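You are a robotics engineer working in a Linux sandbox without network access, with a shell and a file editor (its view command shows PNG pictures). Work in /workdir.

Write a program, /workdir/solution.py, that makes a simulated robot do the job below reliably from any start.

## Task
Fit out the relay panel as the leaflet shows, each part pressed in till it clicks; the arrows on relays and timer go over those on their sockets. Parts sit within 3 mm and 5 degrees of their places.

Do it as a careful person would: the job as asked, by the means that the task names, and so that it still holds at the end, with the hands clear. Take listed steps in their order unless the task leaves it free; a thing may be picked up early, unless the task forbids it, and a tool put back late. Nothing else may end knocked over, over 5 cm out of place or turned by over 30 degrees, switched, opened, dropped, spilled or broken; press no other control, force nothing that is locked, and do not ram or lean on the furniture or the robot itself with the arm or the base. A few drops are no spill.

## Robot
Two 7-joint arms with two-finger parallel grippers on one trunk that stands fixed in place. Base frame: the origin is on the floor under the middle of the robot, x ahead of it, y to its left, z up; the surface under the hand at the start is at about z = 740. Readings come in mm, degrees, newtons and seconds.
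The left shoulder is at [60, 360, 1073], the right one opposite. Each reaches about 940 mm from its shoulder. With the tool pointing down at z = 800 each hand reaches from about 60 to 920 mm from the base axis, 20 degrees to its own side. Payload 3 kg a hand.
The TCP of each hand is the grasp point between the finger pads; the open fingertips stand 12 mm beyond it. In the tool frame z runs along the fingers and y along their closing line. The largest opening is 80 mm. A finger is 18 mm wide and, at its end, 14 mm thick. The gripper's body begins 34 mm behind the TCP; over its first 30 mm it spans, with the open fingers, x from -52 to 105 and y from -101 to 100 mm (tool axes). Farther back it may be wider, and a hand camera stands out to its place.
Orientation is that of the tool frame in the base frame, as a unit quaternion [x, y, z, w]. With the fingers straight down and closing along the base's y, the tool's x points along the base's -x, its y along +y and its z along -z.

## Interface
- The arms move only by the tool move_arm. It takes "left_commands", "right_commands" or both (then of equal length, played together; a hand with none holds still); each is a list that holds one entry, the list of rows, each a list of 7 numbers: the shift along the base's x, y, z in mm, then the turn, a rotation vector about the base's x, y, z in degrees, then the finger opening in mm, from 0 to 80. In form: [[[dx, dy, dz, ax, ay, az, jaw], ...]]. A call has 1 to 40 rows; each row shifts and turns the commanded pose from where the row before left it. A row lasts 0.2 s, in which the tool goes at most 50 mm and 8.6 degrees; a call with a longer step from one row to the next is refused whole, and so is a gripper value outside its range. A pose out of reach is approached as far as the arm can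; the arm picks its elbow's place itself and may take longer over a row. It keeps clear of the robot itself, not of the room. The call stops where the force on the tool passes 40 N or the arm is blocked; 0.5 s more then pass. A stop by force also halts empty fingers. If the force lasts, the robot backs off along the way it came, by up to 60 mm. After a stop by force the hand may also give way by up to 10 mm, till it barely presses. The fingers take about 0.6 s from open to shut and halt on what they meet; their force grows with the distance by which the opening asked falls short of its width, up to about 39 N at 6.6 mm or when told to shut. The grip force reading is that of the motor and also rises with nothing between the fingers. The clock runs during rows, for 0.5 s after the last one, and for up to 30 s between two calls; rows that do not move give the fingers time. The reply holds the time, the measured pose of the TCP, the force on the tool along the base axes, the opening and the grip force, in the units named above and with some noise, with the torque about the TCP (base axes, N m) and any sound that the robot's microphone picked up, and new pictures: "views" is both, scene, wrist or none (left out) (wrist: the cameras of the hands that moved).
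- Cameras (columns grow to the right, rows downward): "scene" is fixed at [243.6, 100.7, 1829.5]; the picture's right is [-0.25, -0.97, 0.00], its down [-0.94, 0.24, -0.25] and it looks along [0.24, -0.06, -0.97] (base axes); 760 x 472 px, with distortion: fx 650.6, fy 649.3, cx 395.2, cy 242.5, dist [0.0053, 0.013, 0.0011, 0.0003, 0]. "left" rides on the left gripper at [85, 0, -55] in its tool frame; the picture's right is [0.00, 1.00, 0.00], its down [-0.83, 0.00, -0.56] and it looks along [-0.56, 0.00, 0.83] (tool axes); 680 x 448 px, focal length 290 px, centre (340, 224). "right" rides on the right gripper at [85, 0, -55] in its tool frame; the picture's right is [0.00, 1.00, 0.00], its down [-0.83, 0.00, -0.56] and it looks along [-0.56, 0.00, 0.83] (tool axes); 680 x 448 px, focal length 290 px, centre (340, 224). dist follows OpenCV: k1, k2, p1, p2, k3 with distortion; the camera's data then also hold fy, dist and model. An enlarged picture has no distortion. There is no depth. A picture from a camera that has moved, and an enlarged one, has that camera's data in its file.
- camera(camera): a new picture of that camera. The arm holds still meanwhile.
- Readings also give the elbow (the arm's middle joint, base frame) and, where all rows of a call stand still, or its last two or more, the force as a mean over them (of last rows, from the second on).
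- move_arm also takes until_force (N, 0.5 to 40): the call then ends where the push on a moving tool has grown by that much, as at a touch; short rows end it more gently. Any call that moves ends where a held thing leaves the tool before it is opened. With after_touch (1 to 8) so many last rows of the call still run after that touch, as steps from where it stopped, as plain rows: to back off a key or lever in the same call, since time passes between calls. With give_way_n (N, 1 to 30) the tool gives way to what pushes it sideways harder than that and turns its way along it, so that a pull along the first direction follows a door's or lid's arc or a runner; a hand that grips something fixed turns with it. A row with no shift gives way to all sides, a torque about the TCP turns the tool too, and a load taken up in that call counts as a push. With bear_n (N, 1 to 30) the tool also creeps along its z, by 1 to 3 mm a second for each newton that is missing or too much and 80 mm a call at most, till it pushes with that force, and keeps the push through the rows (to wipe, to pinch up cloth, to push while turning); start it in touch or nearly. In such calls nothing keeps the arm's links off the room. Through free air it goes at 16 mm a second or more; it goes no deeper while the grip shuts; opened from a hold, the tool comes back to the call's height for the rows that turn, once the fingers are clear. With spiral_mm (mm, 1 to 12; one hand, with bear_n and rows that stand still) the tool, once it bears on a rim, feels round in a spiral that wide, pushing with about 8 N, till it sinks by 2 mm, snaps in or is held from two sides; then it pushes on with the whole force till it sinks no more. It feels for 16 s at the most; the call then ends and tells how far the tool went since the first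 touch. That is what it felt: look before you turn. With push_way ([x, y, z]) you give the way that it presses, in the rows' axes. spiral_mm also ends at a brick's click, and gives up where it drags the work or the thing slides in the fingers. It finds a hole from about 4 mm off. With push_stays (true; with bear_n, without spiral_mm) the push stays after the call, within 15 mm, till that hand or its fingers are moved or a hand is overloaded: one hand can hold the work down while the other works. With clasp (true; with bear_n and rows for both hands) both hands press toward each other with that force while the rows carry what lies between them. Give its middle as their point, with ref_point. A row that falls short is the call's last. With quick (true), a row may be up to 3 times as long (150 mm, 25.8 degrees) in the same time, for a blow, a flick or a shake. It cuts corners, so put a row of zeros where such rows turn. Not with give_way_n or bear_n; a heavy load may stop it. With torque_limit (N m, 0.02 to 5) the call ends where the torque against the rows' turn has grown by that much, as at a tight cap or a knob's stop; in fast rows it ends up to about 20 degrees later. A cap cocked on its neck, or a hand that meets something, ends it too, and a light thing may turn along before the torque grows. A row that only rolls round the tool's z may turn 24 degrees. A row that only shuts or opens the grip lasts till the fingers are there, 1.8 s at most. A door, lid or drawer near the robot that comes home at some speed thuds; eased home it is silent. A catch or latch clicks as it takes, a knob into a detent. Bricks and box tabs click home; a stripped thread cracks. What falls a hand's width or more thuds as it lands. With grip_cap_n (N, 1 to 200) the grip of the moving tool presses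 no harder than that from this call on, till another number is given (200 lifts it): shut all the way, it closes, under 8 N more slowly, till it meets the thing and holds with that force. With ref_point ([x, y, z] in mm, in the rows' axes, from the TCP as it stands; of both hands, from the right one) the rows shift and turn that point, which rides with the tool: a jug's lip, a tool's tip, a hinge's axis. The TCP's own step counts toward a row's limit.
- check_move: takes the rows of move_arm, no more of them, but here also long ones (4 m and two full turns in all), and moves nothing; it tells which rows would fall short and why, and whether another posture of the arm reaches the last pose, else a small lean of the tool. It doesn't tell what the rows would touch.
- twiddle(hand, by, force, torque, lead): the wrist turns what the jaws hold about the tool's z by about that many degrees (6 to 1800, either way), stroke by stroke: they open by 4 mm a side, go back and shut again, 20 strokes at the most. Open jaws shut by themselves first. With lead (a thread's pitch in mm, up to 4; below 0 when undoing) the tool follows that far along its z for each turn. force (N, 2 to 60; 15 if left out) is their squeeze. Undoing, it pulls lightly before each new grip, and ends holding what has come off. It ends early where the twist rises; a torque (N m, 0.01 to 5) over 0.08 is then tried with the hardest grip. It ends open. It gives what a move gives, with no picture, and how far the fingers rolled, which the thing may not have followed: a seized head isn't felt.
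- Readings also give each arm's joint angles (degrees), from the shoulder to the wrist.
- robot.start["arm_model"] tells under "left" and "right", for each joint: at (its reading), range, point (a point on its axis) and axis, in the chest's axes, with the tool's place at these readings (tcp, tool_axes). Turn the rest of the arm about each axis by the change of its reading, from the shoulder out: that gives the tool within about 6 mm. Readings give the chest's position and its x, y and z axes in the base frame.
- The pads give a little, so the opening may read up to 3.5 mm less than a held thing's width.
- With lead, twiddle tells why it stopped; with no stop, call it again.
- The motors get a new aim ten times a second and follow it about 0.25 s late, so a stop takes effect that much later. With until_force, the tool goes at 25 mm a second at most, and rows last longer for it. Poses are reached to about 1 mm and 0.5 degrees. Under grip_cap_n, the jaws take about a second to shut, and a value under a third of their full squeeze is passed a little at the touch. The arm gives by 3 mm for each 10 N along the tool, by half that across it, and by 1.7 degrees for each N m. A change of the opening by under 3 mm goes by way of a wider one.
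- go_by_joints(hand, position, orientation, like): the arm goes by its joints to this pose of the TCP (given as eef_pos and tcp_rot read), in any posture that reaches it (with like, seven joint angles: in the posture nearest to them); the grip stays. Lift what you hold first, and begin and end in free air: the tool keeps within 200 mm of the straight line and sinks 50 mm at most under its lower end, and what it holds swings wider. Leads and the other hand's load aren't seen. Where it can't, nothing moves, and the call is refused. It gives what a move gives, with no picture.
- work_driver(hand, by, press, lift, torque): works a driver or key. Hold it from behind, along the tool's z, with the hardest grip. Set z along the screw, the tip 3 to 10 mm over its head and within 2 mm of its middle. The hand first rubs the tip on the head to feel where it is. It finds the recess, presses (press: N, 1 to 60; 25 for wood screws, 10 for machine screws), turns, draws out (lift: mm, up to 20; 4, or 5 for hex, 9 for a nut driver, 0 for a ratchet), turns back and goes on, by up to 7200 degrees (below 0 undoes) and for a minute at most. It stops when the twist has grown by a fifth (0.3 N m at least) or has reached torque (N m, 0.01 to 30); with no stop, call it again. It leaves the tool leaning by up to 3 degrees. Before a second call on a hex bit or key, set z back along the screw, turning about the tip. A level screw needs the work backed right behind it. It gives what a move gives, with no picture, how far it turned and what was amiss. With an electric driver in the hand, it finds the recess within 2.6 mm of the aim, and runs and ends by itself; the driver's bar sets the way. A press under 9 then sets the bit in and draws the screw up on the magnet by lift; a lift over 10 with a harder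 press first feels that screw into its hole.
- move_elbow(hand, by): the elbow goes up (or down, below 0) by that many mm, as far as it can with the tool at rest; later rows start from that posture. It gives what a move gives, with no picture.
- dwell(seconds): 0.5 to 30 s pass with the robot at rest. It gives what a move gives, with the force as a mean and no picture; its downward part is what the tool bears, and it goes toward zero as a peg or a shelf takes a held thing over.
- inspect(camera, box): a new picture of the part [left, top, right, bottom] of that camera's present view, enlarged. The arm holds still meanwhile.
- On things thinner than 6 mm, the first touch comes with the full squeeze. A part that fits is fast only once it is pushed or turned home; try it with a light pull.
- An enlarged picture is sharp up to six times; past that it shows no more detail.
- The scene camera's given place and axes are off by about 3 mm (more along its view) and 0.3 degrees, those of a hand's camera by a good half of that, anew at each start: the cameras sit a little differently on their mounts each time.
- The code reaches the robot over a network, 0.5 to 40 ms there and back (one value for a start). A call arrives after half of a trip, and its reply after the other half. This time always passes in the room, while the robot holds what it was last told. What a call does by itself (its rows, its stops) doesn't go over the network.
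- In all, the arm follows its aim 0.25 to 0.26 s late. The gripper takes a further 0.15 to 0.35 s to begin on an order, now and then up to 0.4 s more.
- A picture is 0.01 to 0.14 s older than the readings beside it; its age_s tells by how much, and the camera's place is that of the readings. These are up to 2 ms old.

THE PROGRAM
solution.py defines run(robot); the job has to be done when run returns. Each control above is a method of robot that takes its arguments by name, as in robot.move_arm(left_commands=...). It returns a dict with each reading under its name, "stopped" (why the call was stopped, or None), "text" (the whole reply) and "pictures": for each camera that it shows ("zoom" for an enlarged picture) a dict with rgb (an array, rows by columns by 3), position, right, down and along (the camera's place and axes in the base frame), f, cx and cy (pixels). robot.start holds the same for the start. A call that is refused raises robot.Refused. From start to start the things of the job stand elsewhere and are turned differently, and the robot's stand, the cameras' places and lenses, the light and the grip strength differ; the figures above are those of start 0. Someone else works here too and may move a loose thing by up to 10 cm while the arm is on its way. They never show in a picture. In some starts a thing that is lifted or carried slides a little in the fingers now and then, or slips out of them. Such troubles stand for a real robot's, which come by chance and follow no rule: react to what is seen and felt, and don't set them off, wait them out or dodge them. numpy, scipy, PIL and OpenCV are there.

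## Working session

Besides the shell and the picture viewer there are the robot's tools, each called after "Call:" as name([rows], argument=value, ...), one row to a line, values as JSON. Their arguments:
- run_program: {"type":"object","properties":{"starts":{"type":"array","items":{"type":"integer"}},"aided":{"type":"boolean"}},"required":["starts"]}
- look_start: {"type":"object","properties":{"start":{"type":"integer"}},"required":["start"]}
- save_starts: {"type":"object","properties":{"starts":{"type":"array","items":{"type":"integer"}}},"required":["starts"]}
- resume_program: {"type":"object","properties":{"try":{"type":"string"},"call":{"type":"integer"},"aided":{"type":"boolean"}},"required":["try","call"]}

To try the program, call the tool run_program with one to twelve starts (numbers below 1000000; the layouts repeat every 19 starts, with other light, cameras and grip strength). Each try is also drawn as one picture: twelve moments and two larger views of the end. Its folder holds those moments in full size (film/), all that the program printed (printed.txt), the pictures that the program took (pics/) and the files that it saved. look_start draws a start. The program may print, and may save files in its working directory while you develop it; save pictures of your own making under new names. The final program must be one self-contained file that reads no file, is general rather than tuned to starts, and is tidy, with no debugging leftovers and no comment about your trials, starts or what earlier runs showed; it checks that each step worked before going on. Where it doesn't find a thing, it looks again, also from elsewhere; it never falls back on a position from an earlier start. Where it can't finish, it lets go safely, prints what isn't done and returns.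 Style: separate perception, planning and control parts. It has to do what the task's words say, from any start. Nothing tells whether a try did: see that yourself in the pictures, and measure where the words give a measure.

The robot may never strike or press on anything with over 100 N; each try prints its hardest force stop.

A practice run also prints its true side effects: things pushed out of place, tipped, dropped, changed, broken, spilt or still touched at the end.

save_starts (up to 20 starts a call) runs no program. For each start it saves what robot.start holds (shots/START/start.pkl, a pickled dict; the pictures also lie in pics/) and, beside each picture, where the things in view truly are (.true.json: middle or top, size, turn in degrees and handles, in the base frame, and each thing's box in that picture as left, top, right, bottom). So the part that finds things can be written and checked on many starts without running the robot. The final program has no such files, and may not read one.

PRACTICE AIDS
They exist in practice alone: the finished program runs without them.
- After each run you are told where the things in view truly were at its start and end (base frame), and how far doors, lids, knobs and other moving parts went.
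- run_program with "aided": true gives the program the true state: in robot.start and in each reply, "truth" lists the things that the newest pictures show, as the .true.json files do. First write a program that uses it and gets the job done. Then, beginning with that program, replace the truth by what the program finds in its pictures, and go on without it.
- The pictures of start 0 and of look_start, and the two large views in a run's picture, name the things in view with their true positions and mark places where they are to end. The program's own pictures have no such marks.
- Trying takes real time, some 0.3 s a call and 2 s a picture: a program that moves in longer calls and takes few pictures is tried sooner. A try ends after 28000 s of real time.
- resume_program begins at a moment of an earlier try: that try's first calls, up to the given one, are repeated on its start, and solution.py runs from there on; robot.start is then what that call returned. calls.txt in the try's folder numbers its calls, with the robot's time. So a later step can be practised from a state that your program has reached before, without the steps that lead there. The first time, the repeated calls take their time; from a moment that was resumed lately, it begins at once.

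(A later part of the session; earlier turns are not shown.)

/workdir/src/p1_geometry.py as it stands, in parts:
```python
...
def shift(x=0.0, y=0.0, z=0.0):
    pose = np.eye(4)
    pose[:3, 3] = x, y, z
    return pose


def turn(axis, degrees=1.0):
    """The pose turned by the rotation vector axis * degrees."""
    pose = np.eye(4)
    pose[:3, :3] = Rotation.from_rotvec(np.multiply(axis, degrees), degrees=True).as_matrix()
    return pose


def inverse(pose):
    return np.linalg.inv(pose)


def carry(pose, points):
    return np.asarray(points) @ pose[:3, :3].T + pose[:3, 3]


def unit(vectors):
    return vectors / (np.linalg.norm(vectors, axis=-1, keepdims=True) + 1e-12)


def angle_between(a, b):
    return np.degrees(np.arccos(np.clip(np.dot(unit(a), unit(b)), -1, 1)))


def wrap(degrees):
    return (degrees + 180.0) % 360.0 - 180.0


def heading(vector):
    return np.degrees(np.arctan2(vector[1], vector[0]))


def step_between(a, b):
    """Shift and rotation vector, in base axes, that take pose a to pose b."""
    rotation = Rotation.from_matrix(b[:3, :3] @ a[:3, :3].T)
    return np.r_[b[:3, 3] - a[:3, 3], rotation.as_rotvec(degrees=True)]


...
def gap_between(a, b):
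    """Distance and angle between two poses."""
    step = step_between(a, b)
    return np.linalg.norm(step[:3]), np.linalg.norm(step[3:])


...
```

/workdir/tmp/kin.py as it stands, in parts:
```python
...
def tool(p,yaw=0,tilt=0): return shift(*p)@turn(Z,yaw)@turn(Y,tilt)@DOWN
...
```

```bash
cd /workdir; df -h . | tail -1; cat > src/p4_kinematics.py <<'E'
# ======================================================================================
# Planning: what an arm can reach
# ======================================================================================

DOWN = turn(Y, 180)
UPPER_ARM, FOREARM, FOREARM_CRANK = 326.6, 392.8, 12.1
WRIST_OFFSET, WRIST_TO_TCP = 88.0, 207.0
SPAN_RANGE = (222.0, 708.0)
ROLL_RANGE = (-209.0, 119.0)
ROW_SHIFT, ROW_TURN = 46.0, 8.2


def tool_pose(position, yaw=0.0, tilt=0.0):
    """Fingers down; at yaw 0 the camera is on the robot's side, and tilt raises it."""
    return shift(*position) @ turn(Z, yaw) @ turn(Y, tilt) @ DOWN


class Reach:
    """Closed-form model of one arm with its elbow up."""

    def __init__(self, side, shoulder):
        self.sign = 1 if side == "right" else -1
        self.shoulder = np.asarray(shoulder, float)

    def posture(self, tool):
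        """Wrist centre, its distance from the shoulder, the wrist's bend and its roll."""
        along = tool[:3, 2]
        knuckle = tool[:3, 3] - WRIST_TO_TCP * along
        forearm = unit(knuckle - self.shoulder) * [1, 1, 0] - 0.7 * Z
        for _ in range(4):
            outward = unit(forearm - along * (forearm @ along))
            wrist = knuckle - WRIST_OFFSET * outward
            span = np.linalg.norm(wrist - self.shoulder)
            line = (wrist - self.shoulder) / span
            cosine = (span ** 2 + FOREARM ** 2 - UPPER_ARM ** 2) / (2 * span * FOREARM)
            dip = np.arccos(np.clip(cosine, -1, 1)) + np.radians(FOREARM_CRANK)
            forearm = line * np.cos(dip) + unit(line * line[2] - Z) * np.sin(dip)
        roll = self.sign * heading([-outward @ tool[:3, 0], outward @ tool[:3, 1]])
        middle = np.mean(ROLL_RANGE)
        return wrist, span, angle_between(forearm, along), middle + wrap(roll - middle)

    def margin(self, tool):
        """Room left to the nearest limit, roughly in mm or degrees; below 0 is out of reach."""
        wrist, span, bend, roll = self.posture(tool)
        sideways = abs(heading(wrist - self.shoulder))
        return min(span - SPAN_RANGE[0], SPAN_RANGE[1] - span, 2 * (bend - 8), 150 - bend,
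                   roll - ROLL_RANGE[0] - 14, ROLL_RANGE[1] - 14 - roll, 78 - sideways)

    def yaw_and_lean(self, tool):
        """The tool's yaw, unwound as the wrist's roll demands, and its lean as a rotation vector."""
        rotation = Rotation.from_matrix((tool @ DOWN)[:3, :3])
        _, _, z, w = rotation.as_quat()
        yaw = 2 * heading([w, z])
        lean = (Rotation.from_rotvec(-yaw * Z, degrees=True) * rotation).as_rotvec(degrees=True)
        expected = heading(tool[:3, 3] - self.shoulder) - self.sign * self.posture(tool)[3]
        return expected + wrap(yaw - expected), lean

    def line(self, start, end, eased=False):
        """Poses a row apart on the straight way from start (left out) to end."""
        (yaw_a, lean_a), (yaw_b, lean_b) = self.yaw_and_lean(start), self.yaw_and_lean(end)
        travel = end[:3, 3] - start[:3, 3]
        swing = np.hypot(yaw_b - yaw_a, np.linalg.norm(lean_b - lean_a))
        rows = max(np.linalg.norm(travel) / ROW_SHIFT, swing / ROW_TURN)
        weights = np.ones(max(1, int(np.ceil(rows))))
        if eased and rows > 0.3:
            weights = np.r_[0.4, weights, 0.4, 0.1]
        return [shift(*(start[:3, 3] + s * travel)) @ turn(Z, yaw_a + s * (yaw_b - yaw_a))
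                @ turn(lean_a + s * (lean_b - lean_a)) @ DOWN
                for s in np.cumsum(weights) / weights.sum()]
E
cat > devlib.py <<'E'
import pickle,cv2,numpy as np,time
for f in ('p0_head','p1_geometry','p4_kinematics'): exec(open(f'/workdir/src/{f}.py').read())
MOUNT=np.eye(4); MOUNT[:3,:3]=np.array([[0,1,0],[-.8267,0,-.5626],[-.5626,0,.8267]]).T; MOUNT[:3,3]=85,0,-55
class D:
    def __init__(s,robot):
        s.r=robot; s.st=robot.start; s.reach={'left':Reach('left',[60,360,1073]),'right':Reach('right',[60,-360,1073])}
        s.aim={h:s.pose(h) for h in s.reach}; s.shots=[]; s.jaw={h:80 for h in s.reach}; s.truth={}
    def pose(s,h):
        T=shift(*s.st[h+'_eef_pos']); T[:3,:3]=Rotation.from_quat(s.st[h+'_tcp_rot']).as_matrix(); return T
    def go(s,h,*Ts):
        rows=[]
        for T in Ts:
            for P in s.reach[h].line(s.aim[h],T,True):
                rows.append([*map(float,step_between(s.aim[h],P)),s.jaw[h]]); s.aim[h]=P
        rows.append([0]*6+[s.jaw[h]])
        for i in range(0,len(rows),40): s.st=s.r.move_arm(**{h+'_commands':[rows[i:i+40]]})
        if gap_between(s.pose(h),s.aim[h])[0]>5 or gap_between(s.pose(h),s.aim[h])[1]>3 or s.st['stopped']:
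            print('SHORT',h,np.round(s.aim[h][:3,3]),np.round(s.reach[h].posture(s.aim[h])[1:]),s.st[h+'_joint angles'],[l for l in s.st['text'].split('\n') if 'row' in l]); s.aim[h]=s.pose(h)
    def shot(s,h,tag,point=None,size=None):
        if point is None: r=s.r.camera(camera=h); pic=r['pictures'][h]
        else:
            q=carry(inverse(s.pose(h)@MOUNT),point); u,v=340+290*q[0]/q[2],224+290*q[1]/q[2]
            hh=np.clip(290*size/q[2]/2,224/6,224); hw=hh*680/448
            u=np.clip(u,hw,680-hw); v=np.clip(v,hh,448-hh)
            r=s.r.inspect(camera=h,box=[float(u-hw),float(v-hh),float(u+hw),float(v+hh)]); pic=r['pictures']['zoom']
        pic=dict(pic); pic['rgb']=cv2.imencode('.png',pic['rgb'])[1]; pic.update(tag=tag,hand=h,tool=s.pose(h),opening=s.st[h+'_width'],truth=r.get('truth'))
        s.shots.append(pic); return pic
    def save(s): pickle.dump(s.shots,open('shots.pkl','wb'))
E
cat > solution.py <<'E'
import sys; sys.path.insert(0,'/workdir')
from devlib import *
def run(robot):
    d=D(robot); t0=time.time()
    park={'left':tool_pose([380,520,1040]),'right':tool_pose([380,-520,1040])}
    for h in park:
        p=d.pose(h); d.go(h,shift(0,0,max(0,1040-p[2,3]))@p,park[h])
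    for h,sg in(('left',1),('right',-1)):
        for x,y in [(400,400),(400,130),(620,130),(620,400)]:
            d.go(h,tool_pose([x,y*sg,1040],0,12)); d.shot(h,'survey')
        d.go(h,park[h])
    things={}
    for p in d.shots:
        for k,t in enumerate(p['truth']): things[(t['name'],tuple(t['centre']))]=t
    things=list(things.values())
    panel=[t for t in things if t['name']=='relay panel'][0]; c=np.array(panel['centre'],float)
    for h,sg in(('left',1),('right',-1)):
        az=heading(c-d.reach[h].shoulder)
        for yaw,tilt,dist in [(-70,0,250),(0,25,210),(0,-12,300),(80,0,210),(140,0,250)]:
            T=tool_pose([0,0,0],az-sg*yaw,tilt); cam=T@MOUNT
            T=shift(*(c-dist*(cam[:3,2]+.1*cam[:3,1]*-1)-cam[:3,3]))@T
            if d.reach[h].margin(T)<0: print('skip',yaw); continue
            d.go(h,T); d.shot(h,'calib',c,220)
        for t in sorted(things,key=lambda t:t['centre'][1]*sg):
            if 'panel' in t['name'] or 'board' in t['name']: continue
            p=np.array(t['centre'],float)
            if (p[1]>30)!=(h=='left'): continue
            az=heading(p-d.reach[h].shoulder); n=0
            for back,side,up in [(90,110,200),(40,0,200),(90,-110,200),(160,0,200),(110,0,200),(20,100,200),(20,-100,200)]:
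                T=tool_pose(carry(shift(*p)@turn(Z,az),[85-back,side,up-55]),az)
                if d.reach[h].margin(T)<0 or n>=3: continue
                d.go(h,T); s=d.shot(h,'close',p,max(t['size'])*1.2+40); s['thing']=t; n+=1
            if n<3: print('few',t['name'],n)
        d.go(h,shift(0,0,1040-d.aim[h][2,3])@d.aim[h],park[h])
    d.shots[0]['things']=things
    d.save(); print('real',round(time.time()-t0),len(things))
E
```

```text
/dev/vda        252G  1.6G   80G   2% /
```

Call:
run_program(starts=[0,3,14], aided=true)

```text
start 0: the program ran to its end; ended at 139 s after 102 calls; force stops 0; side effects: none; picture: runs/007_start0/film.png
truly, at the start (base frame, mm): relay panel middle [490.0, 44.0, 759.0], turned -90.0 degrees; cartridge fuse middle [557.0, 284.0, 757.0], turned 103.0 degrees; cartridge fuse middle [354.0, 317.0, 755.0], turned -11.0 degrees; cartridge fuse middle [331.0, 133.0, 747.0], turned -155.0 degrees; fuse cover middle [397.0, 440.0, 770.0], turned 107.0 degrees; amber relay middle [548.0, -103.0, 770.0], turned 175.0 degrees; amber relay middle [607.0, -169.0, 771.0], turned 143.0 degrees; amber relay middle [368.0, -359.0, 771.0], turned 53.0 degrees; blue timer middle [479.0, -271.0, 784.0], turned -69.0 degrees; green terminal plug middle [620.0, -274.0, 754.0], turned -38.0 degrees; orange terminal plug middle [363.0, -8.0, 755.0], turned -20.0 degrees; relay panel leaflet middle [814.0, -5.0, 873.0], turned -110.0 degrees; fuse board middle [477.0, 317.0, 750.0], turned -91.0 degrees; relay board middle [474.0, -240.0, 752.0], turned -90.0 degrees
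truly, at the end (base frame, mm): relay panel middle [490.0, 44.0, 759.0], turned -90.0 degrees; cartridge fuse middle [557.0, 284.0, 757.0], turned 103.0 degrees; cartridge fuse middle [354.0, 317.0, 755.0], turned -11.0 degrees; cartridge fuse middle [331.0, 133.0, 747.0], turned -155.0 degrees; fuse cover middle [397.0, 440.0, 770.0], turned 107.0 degrees; amber relay middle [548.0, -103.0, 770.0], turned 175.0 degrees; amber relay middle [607.0, -169.0, 771.0], turned 143.0 degrees; amber relay middle [368.0, -359.0, 771.0], turned 53.0 degrees; blue timer middle [479.0, -271.0, 784.0], turned -69.0 degrees; green terminal plug middle [620.0, -274.0, 754.0], turned -38.0 degrees; orange terminal plug middle [363.0, -8.0, 755.0], turned -20.0 degrees; fuse board middle [477.0, 317.0, 750.0], turned -91.0 degrees; relay board middle [474.0, -240.0, 752.0], turned -90.0 degrees
real 99 14

start 3: the program ran to its end; ended at 140 s after 100 calls; force stops 0; side effects: none; picture: runs/007_start3/film.png
truly, at the start (base frame, mm): relay panel middle [604.0, -60.0, 759.0], turned -90.0 degrees; cartridge fuse middle [427.0, 97.0, 747.0], turned -32.0 degrees; cartridge fuse middle [564.0, 176.0, 757.0], turned -46.0 degrees; cartridge fuse middle [468.0, -104.0, 747.0], turned -15.0 degrees; fuse cover middle [489.0, 314.0, 772.0], turned -37.0 degrees; amber relay middle [715.0, -109.0, 771.0], turned -164.0 degrees; amber relay middle [420.0, -34.0, 771.0], turned -130.0 degrees; amber relay middle [472.0, -161.0, 771.0], turned -101.0 degrees; blue timer middle [733.0, -261.0, 774.0], turned 136.0 degrees; green terminal plug middle [417.0, -146.0, 754.0], turned -153.0 degrees; orange terminal plug middle [474.0, -209.0, 754.0], turned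 135.0 degrees; fuse board middle [594.0, 244.0, 750.0], turned -85.0 degrees; relay board middle [536.0, -365.0, 752.0], turned -82.0 degrees; relay panel leaflet middle [864.0, 38.0, 873.0], turned -86.0 degrees
truly, at the end (base frame, mm): relay panel middle [604.0, -60.0, 759.0], turned -90.0 degrees; cartridge fuse middle [427.0, 97.0, 747.0], turned -32.0 degrees; cartridge fuse middle [564.0, 176.0, 757.0], turned -46.0 degrees; cartridge fuse middle [468.0, -104.0, 747.0], turned -15.0 degrees; fuse cover middle [489.0, 314.0, 772.0], turned -37.0 degrees; amber relay middle [715.0, -109.0, 771.0], turned -164.0 degrees; amber relay middle [420.0, -34.0, 771.0], turned -130.0 degrees; amber relay middle [472.0, -161.0, 771.0], turned -101.0 degrees; blue timer middle [733.0, -261.0, 774.0], turned 136.0 degrees; green terminal plug middle [417.0, -146.0, 754.0], turned -153.0 degrees; orange terminal plug middle [474.0, -209.0, 754.0], turned 135.0 degrees; relay board middle [536.0, -365.0, 752.0], turned -82.0 degrees
skip 0
real 96 14

start 14: the program ran to its end; ended at 141 s after 98 calls; force stops 0; side effects: none; picture: runs/007_start14/film.png
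truly, at the start (base frame, mm): relay panel middle [665.0, -91.0, 759.0], turned 173.0 degrees; cartridge fuse middle [743.0, 60.0, 747.0], turned 179.0 degrees; cartridge fuse middle [532.0, 87.0, 747.0], turned 125.0 degrees; cartridge fuse middle [530.0, 172.0, 747.0], turned -108.0 degrees; fuse cover middle [729.0, 212.0, 775.0], turned -80.0 degrees; amber relay middle [795.0, -281.0, 771.0], turned 76.0 degrees; amber relay middle [635.0, -382.0, 781.0], turned 70.0 degrees; amber relay middle [511.0, -288.0, 771.0], turned 23.0 degrees; blue timer middle [779.0, -411.0, 784.0], turned -85.0 degrees; green terminal plug middle [603.0, -254.0, 754.0], turned -124.0 degrees; orange terminal plug middle [507.0, -399.0, 755.0], turned -81.0 degrees; fuse board middle [674.0, 170.0, 750.0], turned -90.0 degrees; relay board middle [674.0, -390.0, 752.0], turned -90.0 degrees
truly, at the end (base frame, mm): relay panel middle [665.0, -91.0, 759.0], turned 173.0 degrees; cartridge fuse middle [743.0, 60.0, 747.0], turned 179.0 degrees; cartridge fuse middle [532.0, 87.0, 747.0], turned 125.0 degrees; cartridge fuse middle [530.0, 172.0, 747.0], turned -108.0 degrees; fuse cover middle [729.0, 212.0, 775.0], turned -80.0 degrees; amber relay middle [795.0, -281.0, 771.0], turned 76.0 degrees; amber relay middle [635.0, -382.0, 781.0], turned 70.0 degrees; amber relay middle [511.0, -288.0, 771.0], turned 23.0 degrees; blue timer middle [779.0, -411.0, 784.0], turned -85.0 degrees; green terminal plug middle [603.0, -254.0, 754.0], turned -124.0 degrees; orange terminal plug middle [507.0, -399.0, 755.0], turned -81.0 degrees; relay board middle [674.0, -390.0, 752.0], turned -90.0 degrees
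skip 0
skip 0
real 97 14
```

Call:
run_program(starts=[20,21,23,24,25,26,27,9], aided=true)

```text
start 20: the program ran to its end; ended at 143 s after 102 calls; force stops 0; side effects: none; picture: runs/008_start20/film.png
truly, at the start (base frame, mm): relay panel middle [528.0, -87.0, 759.0], turned -4.0 degrees; cartridge fuse middle [421.0, 117.0, 757.0], turned 22.0 degrees; cartridge fuse middle [676.0, 93.0, 747.0], turned -156.0 degrees; cartridge fuse middle [491.0, 103.0, 757.0], turned 98.0 degrees; fuse cover middle [607.0, 197.0, 775.0], turned -95.0 degrees; amber relay middle [543.0, -283.0, 781.0], turned 159.0 degrees; amber relay middle [388.0, -409.0, 771.0], turned -87.0 degrees; amber relay middle [358.0, -289.0, 757.0], turned -109.0 degrees; blue timer middle [641.0, -429.0, 784.0], turned 59.0 degrees; green terminal plug middle [488.0, -404.0, 757.0], turned -122.0 degrees; orange terminal plug middle [435.0, -229.0, 754.0], turned 54.0 degrees; fuse board middle [526.0, 176.0, 750.0], turned -86.0 degrees; relay board middle [531.0, -380.0, 752.0], turned -89.0 degrees; relay panel leaflet middle [854.0, -186.0, 873.0], turned -110.0 degrees
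truly, at the end (base frame, mm): relay panel middle [528.0, -87.0, 759.0], turned -4.0 degrees; cartridge fuse middle [676.0, 93.0, 747.0], turned -156.0 degrees; cartridge fuse middle [491.0, 103.0, 757.0], turned 98.0 degrees; fuse cover middle [607.0, 197.0, 775.0], turned -95.0 degrees; amber relay middle [543.0, -283.0, 781.0], turned 159.0 degrees; amber relay middle [388.0, -409.0, 771.0], turned -87.0 degrees; amber relay middle [358.0, -289.0, 757.0], turned -109.0 degrees; blue timer middle [641.0, -429.0, 784.0], turned 59.0 degrees; green terminal plug middle [488.0, -404.0, 757.0], turned -122.0 degrees; orange terminal plug middle [435.0, -229.0, 754.0], turned 54.0 degrees; relay board middle [531.0, -380.0, 752.0], turned -89.0 degrees
real 110 14

start 21: the program ran to its end; ended at 139 s after 100 calls; force stops 3, the hardest at 59 N; side effects: none; picture: runs/008_start21/film.png
truly, at the start (base frame, mm): relay panel middle [654.0, 90.0, 759.0], turned -90.0 degrees; cartridge fuse middle [465.0, 203.0, 747.0], turned -57.0 degrees; cartridge fuse middle [540.0, 110.0, 747.0], turned 174.0 degrees; cartridge fuse middle [732.0, 455.0, 757.0], turned -137.0 degrees; fuse cover middle [575.0, 338.0, 775.0], turned 100.0 degrees; amber relay middle [488.0, -313.0, 771.0], turned -139.0 degrees; amber relay middle [769.0, 62.0, 771.0], turned -93.0 degrees; amber relay middle [476.0, 54.0, 771.0], turned 7.0 degrees; blue timer middle [768.0, -76.0, 774.0], turned -149.0 degrees; green terminal plug middle [711.0, -257.0, 764.0], turned -112.0 degrees; orange terminal plug middle [570.0, -269.0, 764.0], turned -163.0 degrees; relay board middle [606.0, -194.0, 752.0], turned -86.0 degrees; fuse board middle [645.0, 387.0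, 750.0], turned -88.0 degrees
truly, at the end (base frame, mm): relay panel middle [654.0, 90.0, 759.0], turned -90.0 degrees; cartridge fuse middle [465.0, 203.0, 747.0], turned -57.0 degrees; cartridge fuse middle [540.0, 110.0, 747.0], turned 174.0 degrees; cartridge fuse middle [732.0, 455.0, 757.0], turned -137.0 degrees; fuse cover middle [575.0, 338.0, 775.0], turned 100.0 degrees; amber relay middle [488.0, -313.0, 771.0], turned -139.0 degrees; amber relay middle [769.0, 62.0, 771.0], turned -93.0 degrees; amber relay middle [476.0, 54.0, 771.0], turned 7.0 degrees; blue timer middle [768.0, -76.0, 774.0], turned -149.0 degrees; green terminal plug middle [711.0, -257.0, 764.0], turned -112.0 degrees; orange terminal plug middle [570.0, -269.0, 764.0], turned -163.0 degrees; fuse board middle [645.0, 387.0, 750.0], turned -88.0 degrees
SHORT right [ 380. -520. 1040.] [321.  57. -27.] [-4.3, -34.0, -18.0, 154.9, -13.3, 58.6, -14.8] ['stopped in row 16 (right hand): the force on the tool passed its limit at 59 N (the readings are from after the stop); the commanded pose is now the measured one']
SHORT right [ 380. -520. 1040.] [321.  57. -27.] [-10.5, -27.1, -10.5, 150.0, -5.4, 57.8, -17.3] ['stopped in row 8 (right hand): the force on the tool passed its limit at 40 N (the readings are from after the stop); the commanded pose is now the measured one']
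skip 0
SHORT right [ 380. -520. 1040.] [321.  57. -27.] [-30.7, -30.3, 8.4, 152.6, 4.8, 57.3, -27.8] ['stopped in row 12 (right hand): the force on the tool passed its limit at 40 N (the readings are from after the stop); the commanded pose is now the measured one']
real 108 14

start 23: the program ran to its end; ended at 139 s after 102 calls; force stops 0; side effects: none; picture: runs/008_start23/film.png
truly, at the start (base frame, mm): relay panel middle [533.0, -64.0, 759.0], turned -85.0 degrees; cartridge fuse middle [652.0, 93.0, 747.0], turned -65.0 degrees; cartridge fuse middle [726.0, 150.0, 757.0], turned -112.0 degrees; cartridge fuse middle [641.0, 352.0, 747.0], turned 169.0 degrees; fuse cover middle [686.0, 258.0, 775.0], turned 140.0 degrees; amber relay middle [658.0, -62.0, 771.0], turned -28.0 degrees; amber relay middle [781.0, -237.0, 771.0], turned 90.0 degrees; amber relay middle [605.0, -454.0, 771.0], turned 125.0 degrees; blue timer middle [738.0, -167.0, 757.0], turned 95.0 degrees; green terminal plug middle [758.0, -69.0, 754.0], turned 137.0 degrees; orange terminal plug middle [792.0, -323.0, 747.0], turned -90.0 degrees; relay board middle [624.0, -340.0, 752.0], turned -90.0 degrees; fuse board middle [624.0, 220.0, 750.0], turned -90.0 degrees; relay panel leaflet middle [918.0, -16.0, 873.0], turned -88.0 degrees
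truly, at the end (base frame, mm): relay panel middle [533.0, -64.0, 759.0], turned -85.0 degrees; cartridge fuse middle [652.0, 93.0, 747.0], turned -65.0 degrees; cartridge fuse middle [726.0, 150.0, 757.0], turned -112.0 degrees; cartridge fuse middle [641.0, 352.0, 747.0], turned 169.0 degrees; fuse cover middle [686.0, 258.0, 775.0], turned 140.0 degrees; amber relay middle [658.0, -62.0, 771.0], turned -28.0 degrees; amber relay middle [781.0, -237.0, 771.0], turned 90.0 degrees; amber relay middle [605.0, -454.0, 771.0], turned 125.0 degrees; blue timer middle [738.0, -167.0, 757.0], turned 95.0 degrees; green terminal plug middle [758.0, -69.0, 754.0], turned 137.0 degrees; orange terminal plug middle [792.0, -323.0, 747.0], turned -90.0 degrees; relay board middle [624.0, -340.0, 752.0], turned -90.0 degrees
real 115 14

start 24: the program ran to its end; ended at 141 s after 102 calls; force stops 0; side effects: none; picture: runs/008_start24/film.png
truly, at the start (base frame, mm): relay panel middle [515.0, 43.0, 759.0], turned -92.0 degrees; cartridge fuse middle [550.0, 301.0, 757.0], turned 117.0 degrees; cartridge fuse middle [387.0, 197.0, 747.0], turned 14.0 degrees; cartridge fuse middle [606.0, 236.0, 747.0], turned 61.0 degrees; fuse cover middle [525.0, 437.0, 773.0], turned -108.0 degrees; amber relay middle [632.0, -147.0, 771.0], turned -141.0 degrees; amber relay middle [382.0, -235.0, 781.0], turned 58.0 degrees; amber relay middle [338.0, -79.0, 757.0], turned 35.0 degrees; blue timer middle [325.0, -12.0, 774.0], turned -168.0 degrees; green terminal plug middle [461.0, -374.0, 747.0], turned -161.0 degrees; orange terminal plug middle [545.0, -327.0, 764.0], turned 43.0 degrees; fuse board middle [474.0, 320.0, 750.0], turned -90.0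 degrees; relay panel leaflet middle [778.0, -7.0, 873.0], turned -89.0 degrees; relay board middle [474.0, -240.0, 752.0], turned -90.0 degrees
truly, at the end (base frame, mm): relay panel middle [515.0, 43.0, 759.0], turned -92.0 degrees; cartridge fuse middle [550.0, 301.0, 757.0], turned 117.0 degrees; cartridge fuse middle [387.0, 197.0, 747.0], turned 14.0 degrees; cartridge fuse middle [606.0, 236.0, 747.0], turned 61.0 degrees; fuse cover middle [525.0, 437.0, 773.0], turned -108.0 degrees; amber relay middle [632.0, -147.0, 771.0], turned -141.0 degrees; amber relay middle [382.0, -235.0, 781.0], turned 58.0 degrees; amber relay middle [338.0, -79.0, 757.0], turned 35.0 degrees; blue timer middle [325.0, -12.0, 774.0], turned -168.0 degrees; green terminal plug middle [461.0, -374.0, 747.0], turned -161.0 degrees; orange terminal plug middle [545.0, -327.0, 764.0], turned 43.0 degrees; fuse board middle [474.0, 320.0, 750.0], turned -90.0 degrees; relay board middle [474.0, -240.0, 752.0], turned -90.0 degrees
real 113 14

start 25: the program ran to its end; ended at 140 s after 102 calls; force stops 0; side effects: none; picture: runs/008_start25/film.png
truly, at the start (base frame, mm): relay panel middle [497.0, 91.0, 759.0], turned -164.0 degrees; cartridge fuse middle [620.0, 261.0, 747.0], turned 108.0 degrees; cartridge fuse middle [334.0, 265.0, 747.0], turned 124.0 degrees; cartridge fuse middle [419.0, 273.0, 757.0], turned -173.0 degrees; fuse cover middle [352.0, 375.0, 775.0], turned 77.0 degrees; amber relay middle [567.0, -92.0, 757.0], turned 163.0 degrees; amber relay middle [557.0, -334.0, 781.0], turned -53.0 degrees; amber relay middle [350.0, -118.0, 771.0], turned 0.0 degrees; blue timer middle [532.0, -64.0, 774.0], turned -119.0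 degrees; green terminal plug middle [520.0, -204.0, 764.0], turned -48.0 degrees; orange terminal plug middle [571.0, -204.0, 764.0], turned 129.0 degrees; relay board middle [474.0, -240.0, 752.0], turned -90.0 degrees; fuse board middle [474.0, 320.0, 750.0], turned -90.0 degrees; relay panel leaflet middle [818.0, 54.0, 873.0], turned -97.0 degrees
truly, at the end (base frame, mm): relay panel middle [497.0, 91.0, 759.0], turned -164.0 degrees; cartridge fuse middle [620.0, 261.0, 747.0], turned 108.0 degrees; cartridge fuse middle [334.0, 265.0, 747.0], turned 124.0 degrees; cartridge fuse middle [419.0, 273.0, 757.0], turned -173.0 degrees; fuse cover middle [352.0, 375.0, 775.0], turned 77.0 degrees; amber relay middle [567.0, -92.0, 757.0], turned 163.0 degrees; amber relay middle [557.0, -334.0, 781.0], turned -53.0 degrees; amber relay middle [350.0, -118.0, 771.0], turned 0.0 degrees; blue timer middle [532.0, -64.0, 774.0], turned -119.0 degrees; green terminal plug middle [520.0, -204.0, 764.0], turned -48.0 degrees; orange terminal plug middle [571.0, -204.0, 764.0], turned 129.0 degrees; fuse board middle [474.0, 320.0, 750.0], turned -90.0 degrees; relay board middle [474.0, -240.0, 752.0], turned -90.0 degrees
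real 120 14

start 26: the program ran to its end; ended at 135 s after 98 calls; force stops 0; side effects: none; picture: runs/008_start26/film.png
truly, at the start (base frame, mm): relay panel middle [670.0, -21.0, 759.0], turned -101.0 degrees; cartridge fuse middle [687.0, 251.0, 757.0], turned -79.0 degrees; cartridge fuse middle [466.0, 9.0, 747.0], turned 128.0 degrees; cartridge fuse middle [452.0, 131.0, 747.0], turned 162.0 degrees; fuse cover middle [546.0, 348.0, 775.0], turned -119.0 degrees; amber relay middle [413.0, -234.0, 771.0], turned -19.0 degrees; amber relay middle [483.0, -123.0, 771.0], turned -34.0 degrees; amber relay middle [759.0, -256.0, 757.0], turned -101.0 degrees; blue timer middle [526.0, -398.0, 784.0], turned 42.0 degrees; green terminal plug middle [633.0, -392.0, 764.0], turned 164.0 degrees; orange terminal plug middle [432.0, -174.0, 755.0], turned -106.0 degrees; fuse board middle [600.0, 285.0, 750.0], turned -91.0 degrees; relay board middle [580.0, -313.0, 752.0], turned -88.0 degrees; relay panel leaflet middle [900.0, -94.0, 873.0], turned -93.0 degrees
truly, at the end (base frame, mm): relay panel middle [670.0, -21.0, 759.0], turned -101.0 degrees; cartridge fuse middle [687.0, 251.0, 757.0], turned -79.0 degrees; cartridge fuse middle [466.0, 9.0, 747.0], turned 128.0 degrees; cartridge fuse middle [452.0, 131.0, 747.0], turned 162.0 degrees; fuse cover middle [546.0, 348.0, 775.0], turned -119.0 degrees; amber relay middle [413.0, -234.0, 771.0], turned -19.0 degrees; amber relay middle [483.0, -123.0, 771.0], turned -34.0 degrees; amber relay middle [759.0, -256.0, 757.0], turned -101.0 degrees; blue timer middle [526.0, -398.0, 784.0], turned 42.0 degrees; green terminal plug middle [633.0, -392.0, 764.0], turned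 164.0 degrees; orange terminal plug middle [432.0, -174.0, 755.0], turned -106.0 degrees; relay board middle [580.0, -313.0, 752.0], turned -88.0 degrees; fuse board middle [600.0, 285.0, 750.0], turned -91.0 degrees
skip 0
skip 0
real 106 14

start 27: the program ran to its end; ended at 139 s after 100 calls; force stops 0; side effects: none; picture: runs/008_start27/film.png
truly, at the start (base frame, mm): relay panel middle [607.0, 48.0, 759.0], turned -89.0 degrees; cartridge fuse middle [727.0, 102.0, 747.0], turned 12.0 degrees; cartridge fuse middle [654.0, 376.0, 757.0], turned -65.0 degrees; cartridge fuse middle [500.0, 250.0, 757.0], turned 125.0 degrees; fuse cover middle [463.0, 414.0, 773.0], turned -95.0 degrees; amber relay middle [590.0, -327.0, 781.0], turned 4.0 degrees; amber relay middle [462.0, -62.0, 771.0], turned 10.0 degrees; amber relay middle [490.0, -8.0, 771.0], turned -69.0 degrees; blue timer middle [422.0, -202.0, 774.0], turned -177.0 degrees; green terminal plug middle [694.0, -289.0, 764.0], turned 114.0 degrees; orange terminal plug middle [413.0, -28.0, 755.0], turned 138.0 degrees; fuse board middle [580.0, 341.0, 750.0], turned -87.0 degrees; relay board middle [608.0, -260.0, 752.0], turned -104.0 degrees
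truly, at the end (base frame, mm): relay panel middle [607.0, 48.0, 759.0], turned -89.0 degrees; cartridge fuse middle [727.0, 102.0, 747.0], turned 12.0 degrees; cartridge fuse middle [654.0, 376.0, 757.0], turned -65.0 degrees; cartridge fuse middle [500.0, 250.0, 757.0], turned 125.0 degrees; fuse cover middle [463.0, 414.0, 773.0], turned -95.0 degrees; amber relay middle [590.0, -327.0, 781.0], turned 4.0 degrees; amber relay middle [462.0, -62.0, 771.0], turned 10.0 degrees; amber relay middle [490.0, -8.0, 771.0], turned -69.0 degrees; blue timer middle [422.0, -202.0, 774.0], turned -177.0 degrees; green terminal plug middle [694.0, -289.0, 764.0], turned 114.0 degrees; orange terminal plug middle [413.0, -28.0, 755.0], turned 138.0 degrees; fuse board middle [580.0, 341.0, 750.0], turned -87.0 degrees
skip 0
real 106 14

start 9: the program ran to its end; ended at 139 s after 100 calls; force stops 0; side effects: none; picture: runs/008_start9/film.png
truly, at the start (base frame, mm): relay panel middle [632.0, 44.0, 759.0], turned -99.0 degrees; cartridge fuse middle [504.0, 72.0, 747.0], turned -94.0 degrees; cartridge fuse middle [508.0, 399.0, 757.0], turned -102.0 degrees; cartridge fuse middle [687.0, 314.0, 757.0], turned 95.0 degrees; fuse cover middle [600.0, 441.0, 773.0], turned 37.0 degrees; amber relay middle [591.0, -261.0, 774.0], turned 177.0 degrees; amber relay middle [581.0, -328.0, 781.0], turned 152.0 degrees; amber relay middle [493.0, -299.0, 781.0], turned 108.0 degrees; blue timer middle [727.0, -227.0, 774.0], turned -141.0 degrees; green terminal plug middle [436.0, -20.0, 754.0], turned 169.0 degrees; orange terminal plug middle [440.0, -334.0, 755.0], turned -103.0 degrees; relay board middle [574.0, -240.0, 752.0], turned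 -90.0 degrees; fuse board middle [574.0, 320.0, 750.0], turned -90.0 degrees; relay panel leaflet middle [876.0, 42.0, 873.0], turned -91.0 degrees
truly, at the end (base frame, mm): relay panel middle [632.0, 44.0, 759.0], turned -99.0 degrees; cartridge fuse middle [504.0, 72.0, 747.0], turned -94.0 degrees; cartridge fuse middle [508.0, 399.0, 757.0], turned -102.0 degrees; cartridge fuse middle [687.0, 314.0, 757.0], turned 95.0 degrees; fuse cover middle [600.0, 441.0, 773.0], turned 37.0 degrees; amber relay middle [591.0, -261.0, 774.0], turned 177.0 degrees; amber relay middle [581.0, -328.0, 781.0], turned 152.0 degrees; amber relay middle [493.0, -299.0, 781.0], turned 108.0 degrees; blue timer middle [727.0, -227.0, 774.0], turned -141.0 degrees; green terminal plug middle [436.0, -20.0, 754.0], turned 169.0 degrees; orange terminal plug middle [440.0, -334.0, 755.0], turned -103.0 degrees; fuse board middle [574.0, 320.0, 750.0], turned -90.0 degrees
skip 0
real 114 14
```

View /workdir/runs/008_start21/film.png

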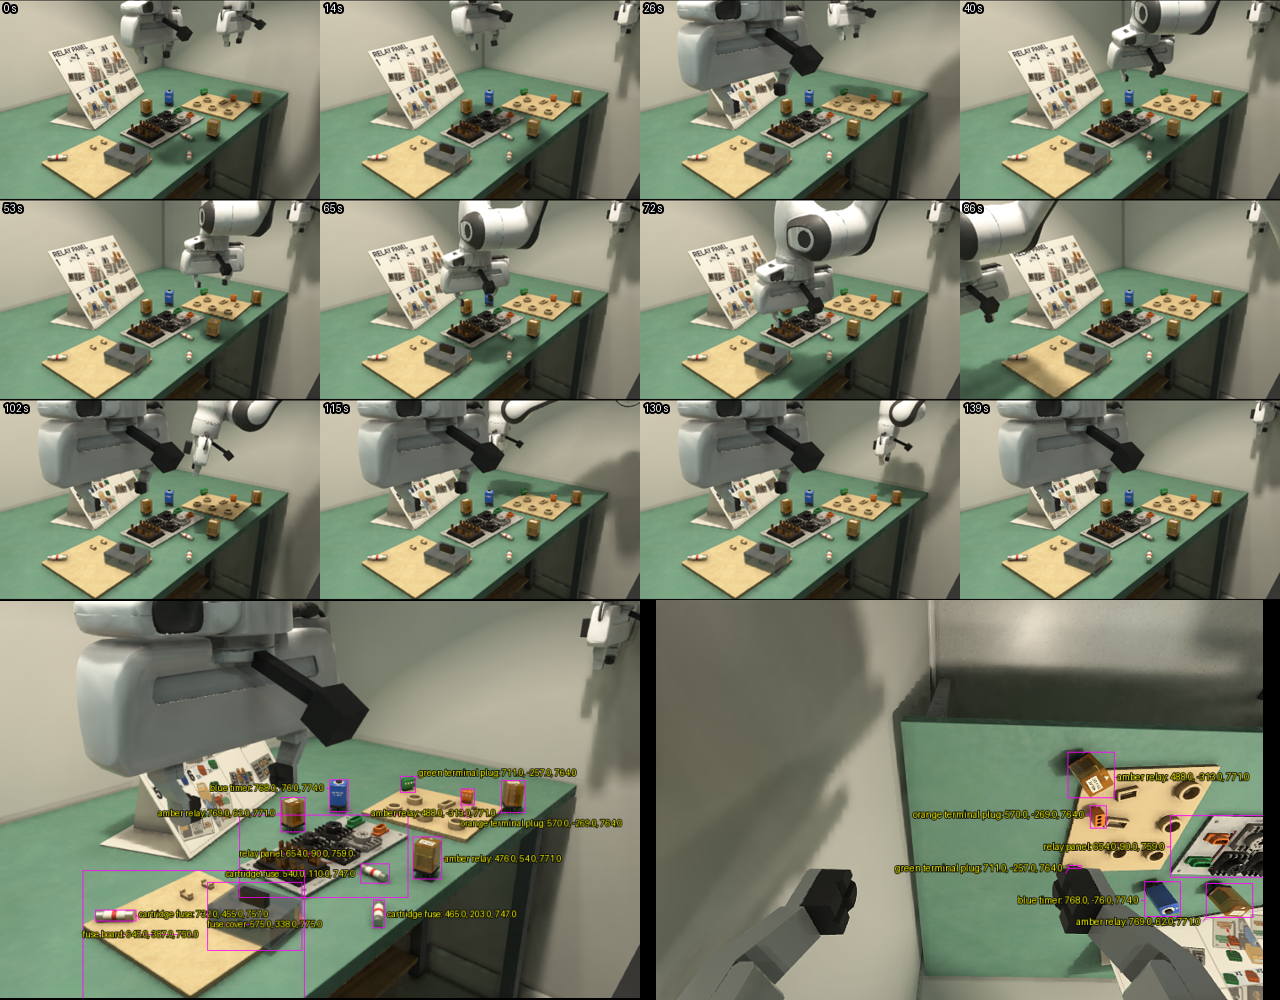

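```bash
cd /workdir; cat > tmp/ds.py <<'E'
import pickle,cv2,glob,re,numpy as np
def runs():
    return {int(re.search(r'start(\d+)',f).group(1)):f for f in sorted(glob.glob('/workdir/runs/0[01][0-9]_start*/shots.pkl')) if 7<=int(f.split('/')[-2][:3])<=10}
def load(s):
    S=pickle.load(open(runs()[s],'rb'))
    for p in S: p['rgb']=cv2.imdecode(p['rgb'],1)
    return S
def sheet(ims,ncol,name='tmp/a.png',scale=1):
    ims=[cv2.resize(i,None,fx=scale,fy=scale,interpolation=cv2.INTER_AREA) for i in ims]
    while len(ims)%ncol: ims.append(ims[0]*0)
    cv2.imwrite('/workdir/'+name,np.vstack([np.hstack(ims[i:i+ncol]) for i in range(0,len(ims),ncol)])[:,:,::-1])
E
python3 -c "
import sys; sys.path.insert(0,'tmp')
from ds import *
S=load(21); sheet([p['rgb'] for p in S[:8]],2,scale=.85)
for s in runs():
    S=load(s); print(s,np.round(S[4]['tool'][:3,3]),end=';')
"; head -3 runs/008_start21/calls.txt
```

```text
0 [ 400. -400. 1040.];14 [ 400. -399. 1039.];3 [ 399. -400. 1040.];20 [ 400. -400. 1040.];21 [ 402. -397. 1041.];23 [ 400. -403. 1041.];24 [ 400. -400. 1040.];25 [ 400. -401. 1040.];26 [ 400. -400. 1039.];27 [ 400. -400. 1040.];9 [ 399. -400. 1041.];1 3.2 s move_arm
2 7.3 s move_arm
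3 9.3 s move_arm
```

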